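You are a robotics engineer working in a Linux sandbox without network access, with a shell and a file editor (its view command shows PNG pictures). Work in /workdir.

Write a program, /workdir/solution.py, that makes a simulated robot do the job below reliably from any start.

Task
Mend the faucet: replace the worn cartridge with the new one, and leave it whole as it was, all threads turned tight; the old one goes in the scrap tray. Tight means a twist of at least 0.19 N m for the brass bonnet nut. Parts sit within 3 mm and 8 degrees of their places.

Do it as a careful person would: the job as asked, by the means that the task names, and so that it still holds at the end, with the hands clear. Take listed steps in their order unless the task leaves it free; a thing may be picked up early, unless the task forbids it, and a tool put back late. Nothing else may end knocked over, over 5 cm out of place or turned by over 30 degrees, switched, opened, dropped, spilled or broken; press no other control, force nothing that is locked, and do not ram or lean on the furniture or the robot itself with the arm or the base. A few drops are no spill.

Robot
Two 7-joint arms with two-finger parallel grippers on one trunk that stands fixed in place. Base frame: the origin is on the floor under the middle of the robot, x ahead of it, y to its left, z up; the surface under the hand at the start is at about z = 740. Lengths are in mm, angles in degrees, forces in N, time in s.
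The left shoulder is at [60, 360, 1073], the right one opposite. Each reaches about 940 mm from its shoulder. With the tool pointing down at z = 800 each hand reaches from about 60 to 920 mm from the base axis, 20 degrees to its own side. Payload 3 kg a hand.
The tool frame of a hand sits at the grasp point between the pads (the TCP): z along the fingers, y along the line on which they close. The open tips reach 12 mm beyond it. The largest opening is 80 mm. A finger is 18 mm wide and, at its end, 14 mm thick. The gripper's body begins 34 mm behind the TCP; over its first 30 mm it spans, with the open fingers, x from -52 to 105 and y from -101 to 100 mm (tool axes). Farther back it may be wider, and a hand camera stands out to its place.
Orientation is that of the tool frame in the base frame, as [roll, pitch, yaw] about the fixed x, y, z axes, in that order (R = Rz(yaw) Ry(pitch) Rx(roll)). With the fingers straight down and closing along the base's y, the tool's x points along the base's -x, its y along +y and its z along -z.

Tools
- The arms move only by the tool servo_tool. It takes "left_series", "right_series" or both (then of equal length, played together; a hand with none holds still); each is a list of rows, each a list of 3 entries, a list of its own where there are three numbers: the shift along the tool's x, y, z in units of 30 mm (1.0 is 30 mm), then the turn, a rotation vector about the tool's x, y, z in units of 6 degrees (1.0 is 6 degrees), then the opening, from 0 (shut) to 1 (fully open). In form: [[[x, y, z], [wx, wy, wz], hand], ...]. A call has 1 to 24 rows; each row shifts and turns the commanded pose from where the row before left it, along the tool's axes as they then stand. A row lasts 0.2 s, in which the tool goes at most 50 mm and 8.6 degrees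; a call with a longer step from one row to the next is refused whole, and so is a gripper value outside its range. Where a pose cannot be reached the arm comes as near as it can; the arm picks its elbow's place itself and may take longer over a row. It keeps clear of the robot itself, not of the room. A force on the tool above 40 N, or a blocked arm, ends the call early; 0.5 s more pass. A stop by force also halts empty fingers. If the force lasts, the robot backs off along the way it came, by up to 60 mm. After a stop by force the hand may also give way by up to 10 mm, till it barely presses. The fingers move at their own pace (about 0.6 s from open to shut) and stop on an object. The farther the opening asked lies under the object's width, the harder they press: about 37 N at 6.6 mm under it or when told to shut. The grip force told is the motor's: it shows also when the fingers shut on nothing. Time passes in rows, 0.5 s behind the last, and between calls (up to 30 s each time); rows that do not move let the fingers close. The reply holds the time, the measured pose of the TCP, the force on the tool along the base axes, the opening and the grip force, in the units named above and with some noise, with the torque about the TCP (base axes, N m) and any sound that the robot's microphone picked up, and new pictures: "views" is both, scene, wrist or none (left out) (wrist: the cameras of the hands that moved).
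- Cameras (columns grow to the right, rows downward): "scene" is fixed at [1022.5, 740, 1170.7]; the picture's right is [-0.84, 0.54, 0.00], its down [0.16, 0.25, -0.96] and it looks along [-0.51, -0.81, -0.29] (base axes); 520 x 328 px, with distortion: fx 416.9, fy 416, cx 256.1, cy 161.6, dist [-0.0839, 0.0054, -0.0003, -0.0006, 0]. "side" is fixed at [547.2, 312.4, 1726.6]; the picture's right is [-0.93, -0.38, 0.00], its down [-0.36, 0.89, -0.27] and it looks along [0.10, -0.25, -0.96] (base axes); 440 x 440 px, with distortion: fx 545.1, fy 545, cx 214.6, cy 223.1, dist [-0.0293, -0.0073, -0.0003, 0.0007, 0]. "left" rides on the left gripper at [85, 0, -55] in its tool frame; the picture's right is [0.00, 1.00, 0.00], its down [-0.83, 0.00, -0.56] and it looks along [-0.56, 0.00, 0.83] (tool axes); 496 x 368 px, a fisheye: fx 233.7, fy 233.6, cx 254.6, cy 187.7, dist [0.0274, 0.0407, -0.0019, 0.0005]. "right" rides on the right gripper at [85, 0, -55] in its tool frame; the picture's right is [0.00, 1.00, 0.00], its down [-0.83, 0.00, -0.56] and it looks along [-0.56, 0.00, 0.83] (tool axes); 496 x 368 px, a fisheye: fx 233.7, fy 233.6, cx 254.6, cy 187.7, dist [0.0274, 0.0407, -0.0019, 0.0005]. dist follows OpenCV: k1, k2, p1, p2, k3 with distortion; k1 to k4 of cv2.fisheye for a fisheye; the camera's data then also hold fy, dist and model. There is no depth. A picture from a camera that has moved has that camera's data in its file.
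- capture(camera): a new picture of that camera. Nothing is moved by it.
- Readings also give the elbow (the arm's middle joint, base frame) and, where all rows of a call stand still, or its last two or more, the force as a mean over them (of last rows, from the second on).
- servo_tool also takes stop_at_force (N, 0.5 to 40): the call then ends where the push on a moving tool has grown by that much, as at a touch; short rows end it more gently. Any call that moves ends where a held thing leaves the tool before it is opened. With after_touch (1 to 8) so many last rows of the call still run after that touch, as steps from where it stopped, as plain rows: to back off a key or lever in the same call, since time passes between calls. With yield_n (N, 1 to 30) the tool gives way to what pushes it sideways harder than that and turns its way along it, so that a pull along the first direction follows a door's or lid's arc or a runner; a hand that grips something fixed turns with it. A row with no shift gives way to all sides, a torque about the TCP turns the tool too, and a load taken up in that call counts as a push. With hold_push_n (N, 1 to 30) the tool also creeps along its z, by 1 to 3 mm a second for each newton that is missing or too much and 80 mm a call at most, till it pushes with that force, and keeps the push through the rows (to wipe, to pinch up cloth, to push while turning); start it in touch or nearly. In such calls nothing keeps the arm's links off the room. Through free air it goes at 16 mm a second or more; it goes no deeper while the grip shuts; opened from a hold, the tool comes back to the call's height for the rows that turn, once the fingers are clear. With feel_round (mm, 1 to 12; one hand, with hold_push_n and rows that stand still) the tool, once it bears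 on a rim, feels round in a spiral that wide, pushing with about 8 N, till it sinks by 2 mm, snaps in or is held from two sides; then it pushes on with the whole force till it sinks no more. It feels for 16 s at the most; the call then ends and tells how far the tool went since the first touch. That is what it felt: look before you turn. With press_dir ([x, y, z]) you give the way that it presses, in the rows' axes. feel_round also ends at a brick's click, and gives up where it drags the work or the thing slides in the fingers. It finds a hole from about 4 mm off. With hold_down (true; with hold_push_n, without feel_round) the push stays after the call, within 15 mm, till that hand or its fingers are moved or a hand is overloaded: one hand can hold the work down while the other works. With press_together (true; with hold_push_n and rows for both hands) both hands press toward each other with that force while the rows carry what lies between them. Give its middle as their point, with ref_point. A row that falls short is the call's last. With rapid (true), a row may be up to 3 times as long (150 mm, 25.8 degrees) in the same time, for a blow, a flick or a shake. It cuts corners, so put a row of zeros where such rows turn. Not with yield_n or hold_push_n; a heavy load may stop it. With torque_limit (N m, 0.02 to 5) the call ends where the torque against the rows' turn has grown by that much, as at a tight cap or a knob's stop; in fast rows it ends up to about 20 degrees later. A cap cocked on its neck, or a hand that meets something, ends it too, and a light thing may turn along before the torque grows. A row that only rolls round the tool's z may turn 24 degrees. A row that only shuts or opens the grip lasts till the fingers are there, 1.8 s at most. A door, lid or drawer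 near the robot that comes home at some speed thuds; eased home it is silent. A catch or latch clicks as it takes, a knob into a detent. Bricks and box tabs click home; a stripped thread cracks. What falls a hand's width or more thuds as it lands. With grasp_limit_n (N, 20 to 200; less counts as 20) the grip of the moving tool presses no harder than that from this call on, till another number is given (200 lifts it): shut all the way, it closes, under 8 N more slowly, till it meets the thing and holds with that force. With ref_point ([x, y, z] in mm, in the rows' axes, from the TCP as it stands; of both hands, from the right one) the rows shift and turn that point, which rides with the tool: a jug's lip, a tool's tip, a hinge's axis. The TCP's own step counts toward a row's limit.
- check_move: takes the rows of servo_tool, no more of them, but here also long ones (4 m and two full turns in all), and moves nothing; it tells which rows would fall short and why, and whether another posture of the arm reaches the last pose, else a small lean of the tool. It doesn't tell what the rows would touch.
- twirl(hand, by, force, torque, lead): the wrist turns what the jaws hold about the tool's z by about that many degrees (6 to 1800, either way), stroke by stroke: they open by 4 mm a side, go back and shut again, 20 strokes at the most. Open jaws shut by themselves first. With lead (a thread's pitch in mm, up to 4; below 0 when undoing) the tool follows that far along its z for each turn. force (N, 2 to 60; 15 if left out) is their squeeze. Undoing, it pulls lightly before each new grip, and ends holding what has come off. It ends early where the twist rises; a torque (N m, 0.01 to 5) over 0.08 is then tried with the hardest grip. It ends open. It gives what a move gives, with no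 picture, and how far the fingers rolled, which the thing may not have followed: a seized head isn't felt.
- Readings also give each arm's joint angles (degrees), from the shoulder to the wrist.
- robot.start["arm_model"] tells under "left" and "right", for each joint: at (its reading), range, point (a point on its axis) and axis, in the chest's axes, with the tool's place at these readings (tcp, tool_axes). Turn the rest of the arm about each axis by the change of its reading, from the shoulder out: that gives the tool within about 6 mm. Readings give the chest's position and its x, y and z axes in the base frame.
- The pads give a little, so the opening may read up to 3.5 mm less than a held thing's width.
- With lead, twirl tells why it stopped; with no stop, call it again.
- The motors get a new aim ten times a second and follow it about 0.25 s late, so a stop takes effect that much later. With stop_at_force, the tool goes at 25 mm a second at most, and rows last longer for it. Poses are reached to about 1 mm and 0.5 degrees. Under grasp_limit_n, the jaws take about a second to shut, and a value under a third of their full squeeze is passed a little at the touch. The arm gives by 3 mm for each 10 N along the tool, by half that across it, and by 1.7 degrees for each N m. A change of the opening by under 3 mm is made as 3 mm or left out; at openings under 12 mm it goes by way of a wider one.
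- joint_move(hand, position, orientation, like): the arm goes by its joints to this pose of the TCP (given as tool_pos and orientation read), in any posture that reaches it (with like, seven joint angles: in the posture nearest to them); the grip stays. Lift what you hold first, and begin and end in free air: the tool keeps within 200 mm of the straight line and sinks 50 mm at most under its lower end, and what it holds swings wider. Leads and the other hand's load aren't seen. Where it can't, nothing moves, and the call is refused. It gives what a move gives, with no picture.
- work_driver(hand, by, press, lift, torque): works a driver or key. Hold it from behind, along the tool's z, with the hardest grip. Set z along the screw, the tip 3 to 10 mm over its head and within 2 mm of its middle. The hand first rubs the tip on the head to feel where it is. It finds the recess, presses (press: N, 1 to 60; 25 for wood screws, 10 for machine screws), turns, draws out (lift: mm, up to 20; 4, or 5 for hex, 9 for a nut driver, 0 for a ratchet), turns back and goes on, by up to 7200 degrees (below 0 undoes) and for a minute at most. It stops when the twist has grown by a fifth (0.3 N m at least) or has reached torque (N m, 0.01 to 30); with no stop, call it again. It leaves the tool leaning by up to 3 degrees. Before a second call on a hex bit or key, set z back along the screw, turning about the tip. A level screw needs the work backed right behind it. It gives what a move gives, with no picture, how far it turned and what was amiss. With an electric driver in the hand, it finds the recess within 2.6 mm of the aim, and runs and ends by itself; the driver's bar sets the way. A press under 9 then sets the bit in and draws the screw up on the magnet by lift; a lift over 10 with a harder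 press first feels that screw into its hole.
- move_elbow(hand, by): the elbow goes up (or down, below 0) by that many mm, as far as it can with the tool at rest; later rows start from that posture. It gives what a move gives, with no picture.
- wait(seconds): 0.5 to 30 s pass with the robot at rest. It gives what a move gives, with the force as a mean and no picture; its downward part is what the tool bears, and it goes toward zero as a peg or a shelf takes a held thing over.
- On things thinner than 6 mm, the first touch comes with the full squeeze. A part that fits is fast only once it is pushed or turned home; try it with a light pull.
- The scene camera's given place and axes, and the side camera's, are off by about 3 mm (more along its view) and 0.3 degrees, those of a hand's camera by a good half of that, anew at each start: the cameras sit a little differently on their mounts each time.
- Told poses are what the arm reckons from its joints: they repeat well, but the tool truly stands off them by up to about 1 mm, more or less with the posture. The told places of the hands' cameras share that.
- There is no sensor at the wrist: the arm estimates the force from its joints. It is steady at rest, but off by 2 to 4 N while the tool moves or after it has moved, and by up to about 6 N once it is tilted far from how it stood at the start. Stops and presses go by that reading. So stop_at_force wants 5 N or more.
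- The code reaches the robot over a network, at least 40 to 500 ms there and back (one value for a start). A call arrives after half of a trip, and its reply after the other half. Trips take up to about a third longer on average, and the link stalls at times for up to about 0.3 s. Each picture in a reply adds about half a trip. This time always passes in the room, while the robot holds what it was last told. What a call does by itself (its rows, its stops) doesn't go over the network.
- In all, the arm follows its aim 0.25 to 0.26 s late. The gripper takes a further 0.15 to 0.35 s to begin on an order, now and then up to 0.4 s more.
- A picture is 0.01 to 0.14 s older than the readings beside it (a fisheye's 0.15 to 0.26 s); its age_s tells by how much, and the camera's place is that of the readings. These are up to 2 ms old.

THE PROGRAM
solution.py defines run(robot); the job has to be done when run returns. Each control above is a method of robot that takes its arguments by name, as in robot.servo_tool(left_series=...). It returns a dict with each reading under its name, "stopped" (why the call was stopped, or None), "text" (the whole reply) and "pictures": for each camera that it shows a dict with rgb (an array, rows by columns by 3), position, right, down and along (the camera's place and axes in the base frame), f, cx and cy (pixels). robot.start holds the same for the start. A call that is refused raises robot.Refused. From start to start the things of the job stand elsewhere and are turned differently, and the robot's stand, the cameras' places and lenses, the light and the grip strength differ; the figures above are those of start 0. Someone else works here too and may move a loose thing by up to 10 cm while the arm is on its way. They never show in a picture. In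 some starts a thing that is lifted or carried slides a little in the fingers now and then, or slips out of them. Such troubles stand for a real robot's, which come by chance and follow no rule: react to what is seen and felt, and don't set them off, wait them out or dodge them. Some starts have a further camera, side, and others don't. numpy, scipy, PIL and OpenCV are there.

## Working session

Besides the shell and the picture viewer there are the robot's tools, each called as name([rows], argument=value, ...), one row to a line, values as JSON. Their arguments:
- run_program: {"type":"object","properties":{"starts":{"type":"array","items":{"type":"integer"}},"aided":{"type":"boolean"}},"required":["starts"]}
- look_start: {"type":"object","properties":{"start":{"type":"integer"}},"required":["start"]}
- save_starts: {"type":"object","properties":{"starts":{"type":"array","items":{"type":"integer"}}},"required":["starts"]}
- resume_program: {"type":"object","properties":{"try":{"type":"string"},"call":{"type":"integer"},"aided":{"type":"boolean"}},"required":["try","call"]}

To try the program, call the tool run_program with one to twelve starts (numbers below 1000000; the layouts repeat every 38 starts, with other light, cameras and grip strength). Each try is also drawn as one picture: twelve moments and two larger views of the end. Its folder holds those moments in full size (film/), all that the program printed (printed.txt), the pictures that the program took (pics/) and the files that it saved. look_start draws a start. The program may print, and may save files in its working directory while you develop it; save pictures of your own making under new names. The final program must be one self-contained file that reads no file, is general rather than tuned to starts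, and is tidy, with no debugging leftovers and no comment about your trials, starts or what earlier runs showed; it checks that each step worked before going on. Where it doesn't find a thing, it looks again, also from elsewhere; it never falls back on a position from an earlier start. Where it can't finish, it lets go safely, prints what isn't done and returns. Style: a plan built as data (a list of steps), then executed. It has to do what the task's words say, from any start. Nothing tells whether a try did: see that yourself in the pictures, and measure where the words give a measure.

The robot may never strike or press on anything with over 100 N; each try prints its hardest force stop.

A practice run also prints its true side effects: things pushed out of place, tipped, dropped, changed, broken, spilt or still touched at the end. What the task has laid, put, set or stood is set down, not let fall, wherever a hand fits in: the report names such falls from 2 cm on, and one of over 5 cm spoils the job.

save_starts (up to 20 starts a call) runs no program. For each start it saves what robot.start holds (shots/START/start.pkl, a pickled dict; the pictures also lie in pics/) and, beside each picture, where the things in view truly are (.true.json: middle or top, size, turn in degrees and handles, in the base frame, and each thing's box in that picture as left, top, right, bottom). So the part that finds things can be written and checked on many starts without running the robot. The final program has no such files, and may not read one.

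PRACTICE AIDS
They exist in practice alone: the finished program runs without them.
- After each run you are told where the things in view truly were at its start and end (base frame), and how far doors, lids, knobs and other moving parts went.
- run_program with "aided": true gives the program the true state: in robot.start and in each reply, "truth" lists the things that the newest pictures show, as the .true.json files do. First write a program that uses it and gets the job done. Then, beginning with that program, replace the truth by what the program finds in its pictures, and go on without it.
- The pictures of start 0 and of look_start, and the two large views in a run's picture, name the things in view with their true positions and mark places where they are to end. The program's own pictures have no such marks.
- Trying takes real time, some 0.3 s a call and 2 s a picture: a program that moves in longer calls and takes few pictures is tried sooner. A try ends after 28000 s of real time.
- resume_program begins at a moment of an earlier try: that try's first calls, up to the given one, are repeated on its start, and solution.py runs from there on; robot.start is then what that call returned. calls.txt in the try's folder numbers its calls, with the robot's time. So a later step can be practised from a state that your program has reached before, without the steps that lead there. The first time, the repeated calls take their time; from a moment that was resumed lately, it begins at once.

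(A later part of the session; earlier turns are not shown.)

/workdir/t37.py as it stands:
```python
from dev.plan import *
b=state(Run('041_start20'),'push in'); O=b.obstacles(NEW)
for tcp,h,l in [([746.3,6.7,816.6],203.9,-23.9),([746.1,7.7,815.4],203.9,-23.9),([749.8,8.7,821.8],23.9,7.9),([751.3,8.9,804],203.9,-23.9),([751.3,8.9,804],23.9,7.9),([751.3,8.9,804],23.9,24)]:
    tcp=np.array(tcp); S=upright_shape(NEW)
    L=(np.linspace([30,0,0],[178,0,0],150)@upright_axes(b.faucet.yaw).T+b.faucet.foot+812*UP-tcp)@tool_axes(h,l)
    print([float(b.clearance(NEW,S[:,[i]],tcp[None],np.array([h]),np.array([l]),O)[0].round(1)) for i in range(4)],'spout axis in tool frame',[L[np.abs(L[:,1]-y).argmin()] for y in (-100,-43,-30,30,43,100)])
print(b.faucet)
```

```bash
cd /workdir; sed -n 900,1500p dev/core.py
```

```text
        merit = 8 * fits - 9 * self.shunned(heading) - np.abs(skew) / 4 - np.abs(lean) / 2
        return self.best_pose(part, upright_shape(part), tcp, heading, lean, merit, 15)

    def lying_grasp(self, part, pose):
        """A pose that grips a fallen part so that it can be turned toward upright, or at least moved; and its catch."""
        heading, lean, waist, back = np.array(list(product(range(0, 360, 6), range(-56, 41, 4),
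                                                           (*part.waists, middle_height(part)), (3, 7, 11))), float).T
        axes = tool_axes(heading, lean)
        held = np.swapaxes(axes, 1, 2) @ pose.axes
        middles = back[:, None] * UP - (waist - middle_height(part))[:, None] * held[:, :, 2]
        tcp = pose.middle - np.einsum("nij,nj->ni", axes, middles)
        width, cost, *letting_down = in_batches(lambda *poses: judge_grips(part, *poses), middles, held, size=200).T
        cost += 0.7 * np.maximum(width - 2 * part.radius, 0) + back + np.abs(lean) / 20 + 9 * self.shunned(heading)
        cost[tcp[:, 2] < self.level(pose.middle)[2] + hand_extent(lean)] = np.inf
        grasp = self.best_pose(part, hand_shape(np.minimum(width + 16, 80)), tcp, heading, lean, -cost, 10)
        best = np.argmin(np.linalg.norm(tcp - grasp[0], axis=1) + np.abs(wrap(heading - grasp[1])) + np.abs(lean - grasp[2]))
        return grasp, Catch(part, Pose(middles[best], held[best]), *(a[best] for a in letting_down), width[best])

    def free_spots(self, part, radius):
        """Spots near the faucet with that much free bench round them, and their merit.

        What can roll is kept away from the bench's edge.
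        """
        away = span(self.spots - self.faucet.foot)
        apart = np.min([span(self.spots - place.foot) for place in self.places.values()], 0, initial=90)
        merit = 7 * np.sqrt(np.clip(self.room - radius, 0, 40)) + apart / 2 - away / 12
        merit += np.minimum(self.inland, 160) / 3 * (part is not LEVER)
        free = (self.room > radius + 10) & (away > 100) & (away < 300) & ~inside(self.spots, self.tray, TRAY_HALF)
        return self.spots[free], merit[free]

    def regrasp_merit(self, part, shape, tcp, heading, lean):
        """How well the hand comes back to each pose once a cartridge stands in the tray."""
        in_tray = placed(rectangle(TRAY_HALF - 25, TRAY_Z - BENCH_Z + WORN.height, 5), self.tray)
        obstacles = np.concatenate([self.obstacles(part), in_tray[:0 if self.in_tray(WORN) else None]])
        room = self.clearance(part, shape, tcp, heading, np.full(len(tcp), lean), obstacles)
        return 2 * np.minimum(room - 12, 0) + np.minimum(self.arm.spare_reach(tcp, tool_axes(heading, lean)) - 10, 0)

    def parking_pose(self, hold):
        """A pose that stands the held part upright on free bench near the faucet."""
        part, shape = hold.part, upright_shape(hold.part)
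        spots, merit = self.free_spots(part, part.radius)
        spot, turn = (a.ravel() for a in np.meshgrid(range(len(spots)), np.arange(-180.0, 180.0, 30.0)))
        heading = self.arm.heading + turn
        merit = merit[spot] - np.abs(turn) / 60 + self.regrasp_merit(part, shape, spots[spot] + part.grip * UP, heading, 0.0)
        tcp = spots[spot] - upright_axes(heading) @ hold.offset
        return self.best_pose(part, shape, tcp, heading, np.full(len(tcp), hold.pitch), merit, 28)

    def tipping_pose(self, catch):
        """A pose on free bench at which to let down a part that was gripped lying."""
        part, (middle, axes) = catch.part, catch.pose
        spots, merit = self.free_spots(part, middle_height(part) + 5)
        spot, heading = (a.ravel() for a in np.meshgrid(range(len(spots)), np.arange(0.0, 360.0, 20.0)))
        tcp, merit = spots[spot] + catch.height * UP, merit[spot]
        top, again = tool_axes(0.0, catch.lean) @ axes[:, 2], (heading, 0.0)
        if top[2] < np.cos(np.radians(part.rights)):  # it will lie, and the next grip leans toward its top
            again = (heading + bearing(top), -45.0) if top[0] > 0 else (heading + bearing(-top), 28.0)
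        merit = merit + self.regrasp_merit(part, hand_shape(2 * part.radius + 16), tcp, *again)
        x, y, z = (middle + surface(part) @ axes.T).T
        shape = hand_shape(catch.width + 12, (x.min(), x.max(), np.abs(y).max(), 0, z.max()))
        return self.best_pose(part, shape, tcp, heading, np.full(len(tcp), catch.lean), merit, 20)

    def tray_pose(self, hold):
        """A pose that stands the held part in the tray, leaning where that is needed to reach it."""
        u, v, heading, lean = np.array(list(product(range(-28, 29, 7), range(-16, 17, 8), range(0, 360, 20),
                                                    range(-24, 25, 6))), float).T
        tilt = lean - hold.pitch
        feet = placed(np.column_stack([u, v, TRAY_Z - BENCH_Z + 17 * np.abs(np.sin(np.radians(tilt)))]), self.tray)
        tcp = feet - upright_axes(heading, tilt) @ hold.offset
        merit = -np.abs(tilt) / 2 - np.hypot(u, v) / 10
        return self.best_pose(hold.part, upright_shape(hold.part), tcp, heading, lean, merit, 12)


# ---------------------------------------------------------------- the job

class Job:
    def __init__(self, robot):
        self.arms = [Arm(robot, side) for side in ("right", "left")]
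        self.start_pictures = [Picture(data) for data in robot.start["pictures"].values()]
        self.arm = self.bench = self.hold = None
        self.missing = {}  # parts that have to be looked for, and where they were last

    # moving

    def go(self, *pose, **options):
        """Moves the working hand, and checks that it keeps its load."""
        stopped = self.arm.move(*pose, **options)
        if self.hold and not self.jaws_hold(self.hold):
            raise Mishap(f"the {self.hold.part.name} slipped out of the jaws")
        return stopped

    def jaws_hold(self, hold):
        return -2.5 < self.arm.reading("finger_gap") - hold.width < 4.5

    def over(self, z, pose=None):
        """The point at that height on the line along which the hand comes down to a pose."""
        tcp, heading, lean = pose or (self.arm.pos, self.arm.heading, self.arm.lean)
        return tcp + way_up(heading, lean) * (z - tcp[2])

    def rise(self):
        if self.arm.pos[2] < TRAVEL_Z - 1:
            over_faucet = span(self.arm.pos - self.bench.faucet.foot) < 25
            self.go(at_height(self.arm.pos, TRAVEL_Z) if over_faucet else self.over(TRAVEL_Z))
        if abs(self.arm.lean) > STEEP:
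            self.go(lean=0.0)

    def travel(self, pose):
        """Goes over a pose, and leans far only there."""
        self.rise()
        if abs(pose[2]) > STEEP:
            self.go(self.over(TRAVEL_Z, pose), pose[1], 0.0)
        self.go(self.over(TRAVEL_Z, pose), *pose[1:], rest=1)

    def feel_down(self, pos, step=4.0):
        """Goes gently toward pos; tells whether something stopped the hand before it."""
        return self.go(pos, step=step, loaded=True, stop_at_force=7)

    def come_down(self, pose, z):
        """Comes down toward a pose as far as that height, which has to be free."""
        quick = GUARD_Z + (self.hold.part.grip if self.hold else 12)
        if self.arm.pos[2] > quick + 5:
            self.go(self.over(max(quick, z), pose))
        for _ in range(2):
            if z >= quick or not self.feel_down(self.over(z, pose)):
                return
        raise Mishap("something is in the way of the hand")

    def look_from(self, pos, turn):
        pos = self.arm.nearest_reachable(pos, 2 if pos[2] < HIGH_Z else 20)
        self.go(pos, self.arm.mid_heading(pos) + turn, 0.0, rest=2)
        return self.arm.look()

    def sweep(self, turns):
        """The wrist turns in the order that begins nearest to where the wrist is."""
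        now = self.arm.heading - self.arm.mid_heading(self.arm.pos)
        return turns if abs(turns[0] - now) < abs(turns[-1] - now) else turns[::-1]

    def hover(self, choose):
        """Goes over the pose that choose gives, and chooses anew if things have been moved."""
        self.rise()
        for _ in range(5):
            pose = choose()
            self.travel(pose)
            picture = self.arm.look()
            if not self.bench.follow(picture):
                return pose, picture
        raise Mishap("the things on the bench keep moving")

    # finding

    def choose_arm(self, effort):
        """Makes the arm with the least effort the working one, and takes the other out of the way."""
        self.arm, idle = sorted(self.arms, key=effort)
        idle.move(at_height(idle.pos, max(idle.pos[2], 1100)))
        aside = at_height(idle.shoulder + [420, 0, 0], IDLE_Z)
        idle.move(aside, idle.mid_heading(aside))
        self.go(at_height(self.arm.pos, max(self.arm.pos[2], HIGH_Z)))

    def survey(self):
        centre = rough_tray(self.start_pictures)
        self.choose_arm(lambda arm: span(centre - arm.shoulder) + 30 * arm.sign)
        for shift in [np.zeros(3), *circle(150, 0, 4)]:
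            pictures = [self.look_from(at_height(centre + shift, HIGH_Z), turn) for turn in self.sweep((-120, 0, 120))]
            score, faucet = find_faucet(pictures, centre + shift)
            if score > 0.06:
                break
        else:
            raise Mishap("the faucet is not to be seen")
        tray = find_tray(pictures, centre, 200)[1]
        self.choose_arm(lambda arm: max(span(faucet.foot - arm.shoulder) + 60, span(tray.foot - arm.shoulder))
                        + 2 * max(CRAMPED - span(faucet.foot - arm.shoulder), 0))
        close = [self.look_from(at_height(faucet.foot, HIGH_Z), self.sweep((-130, 130))[0])]
        close += [self.look_from(at_height(faucet.foot, TRAVEL_Z), turn) for turn in self.sweep(range(-130, 131, 52))]
        faucet, self.arm.mount = measure_faucet(close, faucet)
        self.bench = Bench(self.arm, faucet, tray, pictures + close)
        ground = self.bench.ground(NEW, faucet.foot, 330, 2.0)
        score, foot = max((find_standing(picture, NEW, ground) for picture in close), key=lambda top: top[0])
        if score > SURE:
            self.bench.places[NEW] = Place(foot, None)
        else:
            self.missing[NEW] = faucet.foot

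    def look_round(self, centre, z, back):
        """Pictures from four sides, with the hand that far back from centre."""
        self.rise()
        middle = self.arm.mid_heading(centre)
        return [self.look_from(self.bench.off_leaflet(at_height(centre, z) - back * along(middle + turn)), turn)
                for turn in self.sweep((-135, -45, 45, 135))]

    def locate(self, part):
        """The pose of a missing part: looks where it was last, then from higher up and from all round."""
        bench, last, refuted = self.bench, self.missing[part], []
        on_faucet = bench.seat(part).foot + np.arange(0.0, 60.0, 2.0)[:, None] * UP

        def find(pictures, centre, half):
            ground = np.concatenate([bench.ground(part, centre, half, 3.0, refuted), on_faucet[span(on_faucet - centre) < half]])
            return find_lying(pictures, part, ground)

        score, pose = find(self.look_round(last, TRAVEL_Z, 45), last, 120)
        if score > FOUND and span(pose.middle - last) < 50:
            return pose
        for centre in [last, *(bench.faucet.foot + circle(150, 0, 4))]:
            pictures = None
            for _ in range(3):
                if score > GLIMPSED:
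                    guess = pose.middle
                    score, pose = find(self.look_round(guess, TRAVEL_Z, 45), guess, 50)
                    if score > FOUND:
                        return pose
                    refuted.append(guess)
                pictures = pictures or self.look_round(centre, HIGH_Z, 0)
                score, pose = find(pictures, centre, 240)
                if score < GLIMPSED:
                    break
        raise Mishap(f"the {part.name} is not to be seen")

    def lose(self, part, why):
        self.missing[part] = self.bench.places.pop(part).foot
        raise Mishap(f"the {part.name} {why}")

    def sight(self, part, picture, half=8):
        """Where exactly the part's foot is, if the picture shows the part at its place."""
        place = self.bench.places[part]
        score, foot = find_standing(picture, part, grid(place.foot, half, 0.7))
        if score < FOUND or span(foot - place.foot) > half + 1:
            return None
        if not self.bench.on_faucet(part):
            self.bench.places[part] = Place(foot, place.yaw)
        return foot

    def confirm(self, part, half):
        """Checks that the part under the hand stands within half of its place."""
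        if self.sight(part, self.arm.look(), half) is None:
            self.lose(part, "is not where it should be")

    def read_yaw(self, part):
        """Finds out from above which way the lever or a cartridge is turned."""
        read, places = dot_scores if part is LEVER else rib_scores, self.bench.places
        for _ in range(3):
            before, scores = places[part].foot, []
            for picture in self.look_round(before, TRAVEL_Z, 0):
                self.bench.follow(picture)
                foot = self.sight(part, picture)
                if foot is not None:
                    scores.append(read(picture, foot, np.eye(3)))
            if not scores:
                self.lose(part, "is not where it should be")
            if span(places[part].foot - before) < 10:
                break
        places[part] = places[part]._replace(yaw=peak_yaw(sum(scores)))

    def inspect(self, picture):
        """Measures how the held part sits in the jaws."""
        part, (tcp, axes) = self.hold.part, self.arm.measured()
        score, offset, pitch = find_held(picture, self.hold, tcp, axes)
        if score < FOUND:
            raise Mishap(f"the {part.name} sits askew in the jaws")
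        part_axes = axes * [-1, 1, -1] @ upright_axes(0.0, -pitch)
        dots = dot_scores(picture, tcp + part_axes @ offset, part_axes) if part is LEVER else 0
        yaw = peak_yaw(dots) - self.arm.heading if np.any(dots) else self.hold.yaw
        self.hold = self.hold._replace(offset=offset, pitch=pitch, yaw=yaw)

    # handling

    def grip(self, part):
        """Shuts the jaws on the part at whose place the hand is."""
        yaw = self.bench.places[part].yaw - self.arm.heading
        hold = Hold(part, -part.grip * UP, self.arm.lean, 90 * np.round(yaw / 90) if part.jaw_step == 90 else yaw, part.width)
        self.arm.set_jaws(0)
        if not self.jaws_hold(hold):
            self.arm.set_jaws(jaw_opening(part))
            self.lose(part, "did not come between the jaws")
        del self.bench.places[part]
        self.hold = hold

    def release(self, foot=None):
        """Opens the jaws on the held part, which stands on that foot or else on the faucet."""
        foot = at_height(self.bench.faucet.foot, self.held_foot()[2]) if foot is None else foot
        hold, self.hold = self.hold, None
        self.bench.places[hold.part] = Place(foot, self.arm.heading + hold.yaw)
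        self.arm.set_jaws(hold.width + 16)

    def held_foot(self):
        tcp, axes = self.arm.measured()
        return tcp + axes * [-1, 1, -1] @ upright_axes(0.0, -self.hold.pitch) @ self.hold.offset

    def reach_into_faucet(self, part, heading):
        """Brings the open jaws round a part that is on the faucet."""
        arm, foot = self.arm, self.bench.places[part].foot
        self.rise()
        arm.opening = jaw_opening(part)
        self.go(at_height(foot, TRAVEL_Z), arm.mid_heading(foot), 0.0, turn=8.2)
        arm.lift_elbow()
        self.go(None, heading, turn=16)
        self.come_down((foot, heading, 0.0), foot[2] + part.grip + 6)
        self.go(foot + part.grip * UP)

    def take_from_faucet(self, part):
        arm, (foot, yaw) = self.arm, self.bench.places[part]
        turns = arm.wrist_turn(foot, yaw + np.arange(0.0, 360.0, part.jaw_step))
        self.reach_into_faucet(part, arm.mid_heading(foot) + turns[np.abs(turns).argmin()])
        self.grip(part)
        self.go(arm.pos + 14 * UP, step=1.5, loaded=True)

    def take_from_bench(self, part):
        arm, bench = self.arm, self.bench

        def choose():
            if bench.places[part].yaw is None:
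                self.read_yaw(part)
            return bench.grasp_pose(part)

        arm.opening = jaw_opening(part)
        for _ in range(4):
            (tcp, heading, lean), _ = self.hover(choose)
            self.come_down((tcp, heading, lean), bench.places[part].foot[2] + part.height + 26)
            if not bench.follow(arm.look()):
                break
        else:
            raise Mishap("the things on the bench keep moving")
        pose = at_height(bench.places[part].foot, tcp[2]), heading, lean
        bench.failed.append(heading)
        self.go(self.over(arm.pos[2], pose))
        self.come_down(pose, tcp[2])
        self.grip(part)
        bench.failed.clear()

    def take(self, part):
        """Has the part in the jaws, clear of the bench."""
        if self.hold and self.hold.part is not part:
            self.set_down(self.bench.parking_pose)
        if not self.hold:
            if self.bench.places[part].yaw is None and self.bench.on_faucet(part):
                self.read_yaw(part)
            if not self.bench.on_faucet(part):
                self.take_from_bench(part)
            elif part is NUT:
                self.unscrew(part)
            else:
                self.take_from_faucet(part)
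        self.rise()

    def set_down(self, choose):
        """Stands the held part where choose says, and checks that it stays there."""
        part = self.hold.part
        for _ in range(3):
            before = self.hold
            pose, picture = self.hover(lambda: choose(self.hold))
            self.inspect(picture)
            if abs(self.hold.pitch - before.pitch) < 3 and np.linalg.norm(self.hold.offset - before.offset) < 3:
                break
        self.come_down(pose, pose[0][2] + 6)
        if not self.feel_down(self.over(pose[0][2] - 9, pose), step=2.0):
            self.bench.room[span(self.bench.spots - pose[0]) < 50] = 0
            raise Mishap(f"nothing bears the {part.name} there")
        self.release(self.bench.level(self.held_foot()))
        self.go(self.over(self.arm.pos[2] + 50), rest=1)
        self.confirm(part, 12)

    def bring_to_faucet(self, part):
        """Holds the part upright over the faucet, turned as it has to go in."""
        arm, faucet = self.arm, self.bench.faucet
        for attempt in range(6):
            self.take(part)
            turn = arm.wrist_turn(faucet.foot, faucet.yaw - self.hold.yaw)
            if part.jaw_step == 15:
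                turn = np.clip(turn, -WRIST_PLAY, WRIST_PLAY)
            heading = arm.mid_heading(faucet.foot) + turn
            tcp = faucet.foot - upright_axes(heading) @ self.hold.offset
            spare = arm.spare_reach(at_height(tcp, part.seat + part.grip), tool_axes(heading, self.hold.pitch))
            if abs(turn) > WRIST_PLAY + 5 or abs(self.hold.pitch) > (9 if attempt < 2 else STEEP) or spare < -1:
                self.set_down(self.bench.parking_pose)
                continue
            self.go(at_height(tcp, TRAVEL_Z), heading, self.hold.pitch, rest=1)
            self.inspect(arm.look())
            skew = wrap(faucet.yaw - self.hold.yaw - heading) * (part.jaw_step > 15)
            if abs(skew) < 8 and abs(self.hold.pitch - arm.lean) < 3:
                self.go(None, heading + skew, self.hold.pitch)
                return
        raise Mishap(f"the {part.name} does not stay straight in the jaws")

    def lower_onto_faucet(self, part):
        """Lowers the part till it rests near its seat, feeling round where it catches."""
        arm = self.arm
        self.bring_to_faucet(part)

        def tcp_for(foot_z):
            return at_height(self.bench.faucet.foot, foot_z) - upright_axes(arm.heading) @ self.hold.offset

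        self.feel_down(tcp_for(part.entry + 4))
        for width in (3, 5):
            self.go(tcp_for(part.entry + 3))
            self.feel_down(tcp_for(part.seat - 6), step=2.5)
            if self.held_foot()[2] > part.seat + part.slack:
                arm.feel_round(8, width)
                self.feel_down(at_height(arm.pos, tcp_for(part.seat - 6)[2]), step=2.5)
            if self.held_foot()[2] < part.seat + part.slack:
                return
            self.go(at_height(arm.pos, tcp_for(part.entry + 6)[2]), step=5.0)
        if part.jaw_step > 15:
            self.set_down(self.bench.parking_pose)
            self.bench.places[part] = self.bench.places[part]._replace(yaw=None)
        raise Mishap(f"the {part.name} does not go onto the faucet")

    def check_seated(self, part):
        """Lets go of the part on the faucet, and checks from above that it sits in its seat."""
        if self.hold:
            self.release()
        self.bench.places[part] = Place(self.bench.seat(part).foot, self.bench.places[part].yaw)
        self.go(at_height(self.arm.pos, min(self.arm.pos[2] + 50, TRAVEL_Z)), rest=1)
        self.confirm(part, 2.5)

    def tip(self, part, pose):
        """Grips a fallen part, turns it toward upright as far as the bench allows and lets it down."""
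        arm, bench = self.arm, self.bench
        grasp, catch = bench.lying_grasp(part, pose)
        bench.failed.append(grasp[1])
        arm.opening = opening = min(catch.width + 16, 80)
        self.travel(grasp)
        self.come_down(grasp, grasp[0][2])
        gap = arm.set_jaws(0)
        if gap < catch.width / 3:
            arm.set_jaws(opening)
        else:
            self.hold = catch._replace(width=gap)
            bench.failed.clear()
            self.let_down()

    def let_down(self):
        """Lets a part that was gripped lying settle on free bench."""
        self.rise()
        pose = self.hover(lambda: self.bench.tipping_pose(self.hold))[0]
        self.come_down(pose, pose[0][2] + 6)
        self.feel_down(pose[0] - 5 * UP, step=1.5)
        hold, self.hold = self.hold, None
        self.missing[hold.part] = self.arm.pos
        self.arm.set_jaws(min(hold.width + 12, 80))
        self.go(rest=5)

    def stand_up(self, part):
        """Finds a missing part, and tips it over till it stands on its foot."""
        for _ in range(8):
            middle, axes = pose = self.locate(part)
            self.missing[part] = middle
            if (abs(axes[2, 2]) if part is RING else axes[2, 2]) > 0.985:
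                foot = middle - middle_height(part) * UP
                foot[2] = next((z for z in (BENCH_Z, TRAY_Z, PLATE_Z) if abs(z - foot[2]) < 2.5), foot[2])
                self.bench.places[part] = Place(foot, None if part.jaw_step > 15 else 0.0)
                del self.missing[part]
                return
            self.tip(part, pose)
        raise Mishap(f"the {part.name} does not stand up")

    # the steps

    def recover(self):
        """Frees the hand where it has to be, and has every part that was lost standing again."""
        hold = self.hold
        if hold and not self.jaws_hold(hold):
            self.missing[hold.part], self.hold = self.arm.pos, None
            self.arm.set_jaws(80)
        elif isinstance(hold, Catch):
            self.let_down()
        elif hold and span(self.held_foot() - self.bench.faucet.foot) < 15 and self.held_foot()[2] < hold.part.entry:
            self.release()
        for part in list(self.missing):
            self.stand_up(part)

    def lay_aside(self, part):
        if self.hold or self.bench.on_faucet(part):
            self.take(part)
            self.set_down(self.bench.parking_pose)

    def scrap(self, part):
        if not self.bench.in_tray(part):
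            self.take(part)
            self.set_down(self.bench.tray_pose)

    def fit(self, part):
        self.lower_onto_faucet(part)
        if part.push:
            self.go(self.arm.pos - (part.slack + part.push / 2) * UP, step=1.2, loaded=True, stop_at_force=part.push)
        self.check_seated(part)

    def regrip(self, part, heading):
        """Turns the open jaws round the nut to that heading, and takes it again."""
        tcp = self.bench.places[part].foot + part.grip * UP
        self.go(tcp + 2 * UP, heading, turn=22)
        self.go(tcp)
        self.grip(part)

    def unscrew(self, part):
        """Turns the nut back stroke by stroke, till a light pull lifts it."""
        arm = self.arm
        middle = arm.mid_heading(self.bench.faucet.foot)
        self.reach_into_faucet(part, middle - 125)
        self.grip(part)
        for _ in range(10):
            self.go(arm.pos + 1.5 * UP, loaded=True)
            self.go(None, middle + 125, turn=16, loaded=True, torque_limit=1.0)
            height = arm.reading("tool_pos")[2]
            self.go(arm.pos + 4.5 * UP, step=1.5, rest=1, loaded=True)
            if arm.reading("tool_pos")[2] > height + 2.5:
                return
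            self.go(arm.pos - 5 * UP, loaded=True)
            self.release()
            self.regrip(part, middle - 125)
        raise Mishap("the nut does not come off")

    def ease_tight(self, last_heading):
        """Turns on in small steps for as long as the nut resists; tells whether it got to the full twist."""
        twists = []
        while self.arm.heading > last_heading and (len(twists) < 3 or np.mean(twists[-4:]) > FREE_TWIST):
            self.go(None, self.arm.heading - 1.5, rest=1, loaded=True)
            twists.append(self.arm.twist())
            if sum(twists[-3:]) / 3 > FULL_TWIST or twists[-1] > 2 * FULL_TWIST:
                return True
        return False

    def tighten(self, part):
        """Screws the nut down stroke by stroke, till letting go shows that it took enough twist."""
        arm = self.arm
        middle = arm.mid_heading(self.bench.faucet.foot)
        if not self.bench.on_faucet(part):
            self.put_on(part)
        self.reach_into_faucet(part, middle + 125)
        self.grip(part)
        for _ in range(10):
            self.go(arm.pos - 1.5 * UP, loaded=True)
            full = False
            while arm.heading > middle - 120 and not full:
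                resisted = self.go(None, max(arm.heading - 130, middle - 125), turn=5.5, loaded=True, torque_limit=0.2)
                full = resisted and self.ease_tight(middle - WRIST_PLAY)
            twist = arm.twist()
            self.release()
            if full and twist - arm.twist() > TIGHT:
                return self.check_seated(part)
            self.regrip(part, middle + 125)
        raise Mishap("the nut does not get tight")

    def put_on(self, part):
        self.lower_onto_faucet(part)
        self.release()

    def withdraw(self):
        self.rise()
        self.go(self.arm.nearest_reachable(at_height(self.arm.pos, HIGH_Z), 30))

    def let_go_safely(self):
        if self.hold and self.jaws_hold(self.hold):
            if isinstance(self.hold, Catch):
                self.let_down()
            else:
                self.set_down(self.bench.parking_pose)
        self.hold = None
        if self.bench:
            self.withdraw()


PLAN = [
    ("find the faucet, the tray and the new cartridge", Job.survey),
    ("take off the lever", Job.lay_aside, LEVER),
    ("take off the dome", Job.lay_aside, DOME),
    ("unscrew the nut", Job.lay_aside, NUT),
    ("take off the ring", Job.lay_aside, RING),
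    ("put the worn cartridge in the tray", Job.scrap, WORN),
    ("push in the new cartridge", Job.fit, NEW),
    ("put the ring back", Job.fit, RING),
    ("put the nut back", Job.put_on, NUT),
    ("tighten the nut", Job.tighten, NUT),
    ("push the dome back on", Job.fit, DOME),
    ("push the lever back on", Job.fit, LEVER),
    ("take the hand away", Job.withdraw),
]


def run(robot):
    job = Job(robot)
    for index, (words, step, *parts) in enumerate(PLAN):
        for _ in range(4):
            try:
                job.recover()
                step(job, *parts)
                break
            except (Mishap, robot.Refused) as mishap:
                print(f"While trying to {words}: {mishap}.")
        else:
            try:
                job.let_go_safely()
            except (Mishap, robot.Refused) as mishap:
                print(f"While letting go: {mishap}.")
            print("Not done:", "; ".join(words for words, *_ in PLAN[index:]) + ".")
            return
    print("The faucet is mended.")
```

```bash
cd /workdir; cat dev/t37.py; echo ------; cat dev/wrap.py; echo ------; cat dev/an.py; echo -----; cat dev/plan.py; echo ----; cat dev/ed.py; cat tr.sh; ls; ls runs 2>/dev/null | tail -20
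```

```text
------
"""Development wrapper: records calls and traces the core."""
import sys,pickle,time,traceback,functools,copy,glob
sys.path.insert(0,'/workdir/dev')
import numpy as np, core
np.set_printoptions(precision=2,suppress=True,linewidth=220)
LOG={'calls':[],'trace':[],'snaps':[]}; T=open('trace.txt','w') if __name__!='__main__' else None
def short(x):
    if isinstance(x,core.Part): return x.name
    if isinstance(x,core.Hold): return f'Hold({x.part.name},{x.offset},p{x.pitch:.1f},y{x.yaw:.1f})'
    if isinstance(x,core.Catch): return f'Catch({x.part.name},{x.pose.middle},up{x.pose.axes[:,2]},lean{x.lean:.0f},h{x.height:.1f},w{x.width:.1f})'
    if isinstance(x,core.Pose): return f'Pose({x.middle} tilt{np.degrees(np.arccos(x.axes[2,2])):.0f} top>{core.bearing(x.axes[:,2]):.0f} x{x.axes[:,0]})'
    if isinstance(x,list) and len(x) and isinstance(x[0],tuple): return ''
    if isinstance(x,core.Picture): return f'pic{getattr(x,"n","")}'
    if isinstance(x,(core.Job,core.Bench,core.Arm)) or callable(x): return ''
    if isinstance(x,np.ndarray): return str(x) if x.size<7 else f'arr{x.shape}'
    if isinstance(x,(float,np.floating)): return f'{x:.2f}'
    if isinstance(x,(tuple,list)): return '('+', '.join(map(short,x))+')'
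    return str(x)
def note(s): T.write(f'[{len(LOG["calls"])}] {s}\n'); T.flush()
class Proxy:
    def __init__(s,robot): s.r=robot; s.Refused=robot.Refused; s.start=robot.start; LOG['start']=robot.start
    def __getattr__(s,name):
        f=getattr(s.r,name)
        def call(**k):
            try: rep=f(**k)
            except s.r.Refused as e: LOG['calls'].append((name,k,{'refused':str(e)})); note(f'REFUSED {e}'); raise
            slim={a:b for a,b in rep.items() if a!='pictures'}; slim['pictures']={c:{a:b for a,b in p.items() if a!='rgb'} for c,p in rep.get('pictures',{}).items()}
            LOG['calls'].append((name,k,slim))
            if name in('move_elbow','check_move'): note(f"   {name} {rep.get(k.get('hand','')+'_elbow')} {rep['text'][:300] if name=='check_move' else rep[k['hand']+'_joint angles']}")
            if name=='servo_tool':
                side='left' if 'left_series' in k else 'right'; g=lambda n:rep[f'{side}_{n}']
                extra=[l for l in rep['text'].split('\n') if not l.startswith(('left','right','chest','time_s','stopped','truth'))]
                note(f"   mv{len(k[side+'_series'])} t{rep['time_s']} {g('tool_pos')} {g('orientation')} F{g('wrist_force')} Tz{g('torque')[2]} g{g('finger_gap')} { {a:b for a,b in k.items() if 'series' not in a} or ''} {'STOP '+rep['stopped'].replace('the force on the tool changed by as much as was asked','force').replace('the torque grew by the amount asked; the commanded pose is now the measured one','torque').replace('; the commanded pose now lies on the row'+chr(39)+'s line, as far along as the tool got','')[:200] if rep['stopped'] else ''} {extra or ''}{[(t['yaw'],t['centre'][2]) for t in rep.get('truth') or [] if 'nut' in t['name']] if 'job' in LOG and LOG['job'].hold and LOG['job'].hold.part is core.NUT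 else ''}")
            return rep
        return call
def traced(owner,name,before=False):
    if not hasattr(owner,name): return
    f=getattr(owner,name)
    @functools.wraps(f)
    def g(*a,**k):
        if before: note(f'> {name} {short(a)}')
        t=time.process_time(); r=f(*a,**k); dt=time.process_time()-t
        if not before: note(f'{name} {short(a)} -> {short(r)}'+(f' {dt:.1f}s' if dt>0.5 else '')); LOG['trace'].append((len(LOG['calls']),name,[getattr(x,'n',x) if isinstance(x,core.Picture) else x for x in a if isinstance(x,(core.Part,core.Hold,core.Picture))],r))
        return r
    setattr(owner,name,g)
def snapshot(job,words):
    if not job.bench: return
    key=lambda d:{(k.name if isinstance(k,core.Part) else k):v for k,v in d.items()}
    bench={k:v for k,v in vars(job.bench).items() if k!='arm'}; bench['places']=key(bench['places'])
    arm={k:v for k,v in vars(job.arm).items() if k not in('robot',)}; arm['reply']={k:v for k,v in arm['reply'].items() if k!='pictures'}
    LOG['snaps'].append((len(LOG['calls']),words,copy.deepcopy(dict(bench=bench,arm=arm,hold=job.hold and (job.hold.part.name,*job.hold[1:]),missing={p.name:v for p,v in job.missing.items()}))))
def restore(robot,run,call):
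    L=pickle.load(open(glob.glob(f'/workdir/runs/{run}/log.pkl')[0],'rb')); n,words,S=[s for s in L['snaps'] if s[0]==call][0]
    LOG['calls']+=L['calls'][:call]; LOG['base']=(run,call)
    P={p.name:p for p in vars(core).values() if isinstance(p,core.Part)}
    arm=core.Arm.__new__(core.Arm); vars(arm).update(S['arm'],robot=robot)
    bench=core.Bench.__new__(core.Bench); vars(bench).update(S['bench'],arm=arm); bench.places={P[k]:v for k,v in bench.places.items()}; vars(bench).setdefault('failed',[]); vars(bench).setdefault('inland',bench.room*0+150)
    return dict(arm=arm,bench=bench,hold=S['hold'] and core.Hold(P[S['hold'][0]],*S['hold'][1:]),missing={P[k]:v for k,v in dict(S['missing']).items()}),words
def install():
    look=core.Arm.look
    def look2(self): p=look(self); p.n=len(LOG['calls']); LOG.setdefault('mount',{})[p.n]=(self.side,self.mount.copy(),self.measured()); LOG['calls'][-1][2]['pictures'][self.side]['position']=p.told[0]; return p
    core.Arm.look=look2
    for n in ('find_standing','find_held','find_tray','find_faucet','measure_faucet','find_leaflet','peak_yaw','find_lying'): traced(core,n)
    for n in ('best_pose','follow','lying_grasp'): traced(core.Bench,n)
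    for n in ('take','set_down','grip','release','locate','read_yaw','lower_onto_faucet','check_seated','stand_up','tip','let_down'): traced(core.Job,n,True)
    ins=core.Job.inspect
    def ins2(self,*a): r=ins(self,*a); note(short(self.hold)); return r
    core.Job.inspect=ins2
    def pr(*a): s=' '.join(map(str,a)); note('PRINT '+s); print(f'[{len(LOG["calls"])}]',s[:200])
    core.print=pr
def run(robot,steps=None,extra=None,resume=None):
    install(); proxy=Proxy(robot); first=0; init=core.Job.__init__
    if resume:
        state,words=restore(proxy,*resume); first=[w for w,*_ in core.PLAN].index(words)
        def init(self,r): vars(self).update(state)
    def init2(self,r): init(self,r); LOG['job']=self
    core.Job.__init__=init2
    def mark(words,step):
        def g(job,*a): note('STEP '+words); snapshot(job,words); return step(job,*a)
        return g
    core.PLAN[:]=[(w,mark(w,s),*p) for w,s,*p in core.PLAN[first:steps]+(extra or [])]
    try: core.run(proxy)
    except Exception: note(traceback.format_exc()); print(traceback.format_exc()[-600:])
    finally:
        j=LOG.pop('job',None)
        if j and j.bench: LOG['bench']={k:v for k,v in vars(j.bench).items() if k!='arm'}; LOG['side']=j.arm.side
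        pickle.dump(LOG,open('log.pkl','wb'))
------
import sys,pickle,glob,os,cv2,numpy as np
sys.path.insert(0,'/workdir'); sys.path.insert(0,'/workdir/dev')
import core
from core import *
from mont import mont
np.set_printoptions(precision=2,suppress=True,linewidth=200)
NAMES={'lever':'faucet lever','dome':'chrome dome','nut':'brass bonnet nut','ring':'limit ring','new cartridge':'new cartridge','worn cartridge':'worn cartridge'}
PARTS={p.name:p for p in (LEVER,DOME,NUT,RING,NEW,WORN)}
class OldPart:
    def __new__(cls,*a): return PARTS[a[0]]
class OldHold:
    def __new__(cls,*a): return Hold(*(list(a)+[0]*9)[:len(Hold._fields)])
class U(pickle.Unpickler):
    def find_class(s,m,n): return {'Part':OldPart,'Hold':OldHold}.get(n) or super().find_class(m,n)
class Run:
    def __init__(s,d):
        s.d=d if os.path.isdir(d) else glob.glob(f'/workdir/runs/{d}')[0]; s.L=U(open(s.d+'/log.pkl','rb')).load(); s.name=os.path.basename(s.d); s.start=int(s.name.split('start')[1])
    def pic(s,n,final=True):
        side,mount,tool=s.L['mount'][n]; data=dict(s.L['calls'][n-1][2]['pictures'][side]); data['rgb']=cv2.imread(s.file(n))[:,:,::-1].copy()
        if final and side==s.L.get('side'): mount=s.L['mount'][max(s.L['mount'])][1]
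        p=Picture(data,mount); p.tool=tool; p.n=n; return p
    def file(s,n):
        fs=sorted((f for f in glob.glob(s.d+'/pics/*.png') if int(os.path.basename(f).split('_')[0])>0),key=lambda f:int(os.path.basename(f).split('_')[0])); ns=sorted(s.L['mount'])
        return fs[len(fs)-len(ns)+ns.index(n)]
    def truth(s,n,name):
        for t in s.L['calls'][n-1][2].get('truth') or []:
            if t['name']==NAMES.get(name,name) and 'centre' in t: return t
    def trace(s,name): return [(n,a,r) for n,k,a,r in s.L['trace'] if k==name]
def runs(*pats): return [Run(d) for p in pats for d in sorted(glob.glob(f'/workdir/runs/{p}_start*'),key=lambda d:int(d.split('start')[-1])) if os.path.exists(d+'/log.pkl')]
def crop(p,pts,size=300,col=None,margin=1.3):
    uv=p.project(pts); lo=uv.min(0); hi=uv.max(0); cc=(lo+hi)/2; z=size/(hi-lo).max()/margin
    im=cv2.warpAffine(p.rgb[:,:,::-1],np.float32([[z,0,size/2-z*cc[0]],[0,z,size/2-z*cc[1]]]),(size,size),flags=cv2.INTER_CUBIC); im=np.clip(im*1.3,0,255).astype(np.uint8)
    for i,q in enumerate((uv-cc)*z+size/2): cv2.circle(im,tuple(np.round(q).astype(int)),1,(0,255,0) if col is None else col[i],-1)
    return im
def held_points(p,part,off,pitch):
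    tcp,axes=p.tool; A=axes*[-1,1,-1]@upright_axes(0.,-pitch); foot=tcp+A@off
    return foot,A,foot+outline(part)[0]@(A*[-1,-1,1]).T
-----
from dev.an import *
import copy
def state(r,words):
    n,w,S=[s for s in r.L['snaps'] if s[1].startswith(words)][0]; S=copy.deepcopy(S)
    arm=Arm.__new__(Arm); vars(arm).update(S['arm']); b=Bench.__new__(Bench); vars(b).update(S['bench'],arm=arm); vars(b).setdefault('failed',[]); vars(b).setdefault('inland',b.room*0+150); b.places={PARTS[k]:v for k,v in b.places.items()}
    return b
def draw(b,poses=(),size=800,half=400):
    im=np.zeros((size,size,3),np.uint8); c=b.faucet.foot; k=size/2/half
    px=lambda p:(int(size/2-(p[1]-c[1])*k),int(size/2-(p[0]-c[0])*k))
    for s,r in zip(b.spots,b.room): cv2.circle(im,px(s),int(6*k),(0,int(min(r*3,200)),0) if r>0 else (40,40,40),-1)
    for p in b.obstacles(None): cv2.circle(im,px(p),2,(255,255,255),-1)
    for tcp,h,l in poses:
        A=tool_axes(h,l); box=np.array([[-52,-101,-34],[105,-101,-34],[105,101,-34],[-52,101,-34]])@A.T+tcp
        cv2.polylines(im,[np.array([px(p) for p in box])],True,(0,255,255)); cv2.circle(im,px(tcp),5,(0,0,255),-1)
    if b.leaflet:
        p,n=b.leaflet; w=np.cross(n,UP); cv2.line(im,px(p-w*300),px(p+w*300),(255,100,0))
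    return im
----
class Ed:
    def __init__(s,f='/workdir/dev/core.py'): s.f=f; s.s=open(f).read()
    def rep(s,a,b,cnt=1):
        assert s.s.count(a)==cnt,(a,s.s.count(a))
        s.s=s.s.replace(a,b)
    def between(s,a,b,new):
        assert s.s.count(a)==1,(a,s.s.count(a))
        i=s.s.index(a); j=s.s.index(b,i+1); s.s=s.s[:i]+new+s.s[j:]
    def save(s): compile(s.s,s.f,'exec'); open(s.f,'w').write(s.s)
#!/bin/bash
# tr.sh run from to
awk -v a=$2 -v b=$3 '{n=substr($1,2)+0} n>=a && n<=b' /workdir/runs/$1/trace.txt | grep -v "find_tray\|follow (, pic[0-9]*) -> False" | grep -v "${4:-find_standing (pic[0-9]*, [a-z ]*, arr(13, 13, 3)) -> (0\.[4-9]}" | sed 's/, arr([0-9, ]*)//g; s/stop_at_force/saf/; s/stopped in row/row/; s/(right hand)//; s/(left hand)//; s/torque_limit/tl/' | cut -c1-200
__pycache__
cal0.npy
cam.py
crops.py
dev
e1.py
layouts.py
lib.py
mont.py
pics
runs
shots
solution.py
start0
t1.py
t10.py
t11.py
t12.py
t13.py
t14.py
t15.py
t16.py
t17.py
t18.py
t19.py
t2.py
t20.py
t21.py
t22.py
t23.py
t24.py
t25.py
t26.py
t27.py
t28.py
t29.py
t3.py
t30.py
t31.py
t32.py
t33.py
t34.py
t35.py
t36.py
t37.py
t38.py
t4.py
t5.py
t6.py
t7.py
t8.py
t9.py
tools_dump.py
tr.sh
view
035_start9
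036_start9
037_start12
037_start21
037_start9
038_start12
039_start11
040_start11
040_start18
040_start20
040_start21
040_start22
040_start23
040_start24
040_start25
040_start26
040_start27
040_start28
040_start6
041_start20cat: dev/t37.py: No such file or directory
```

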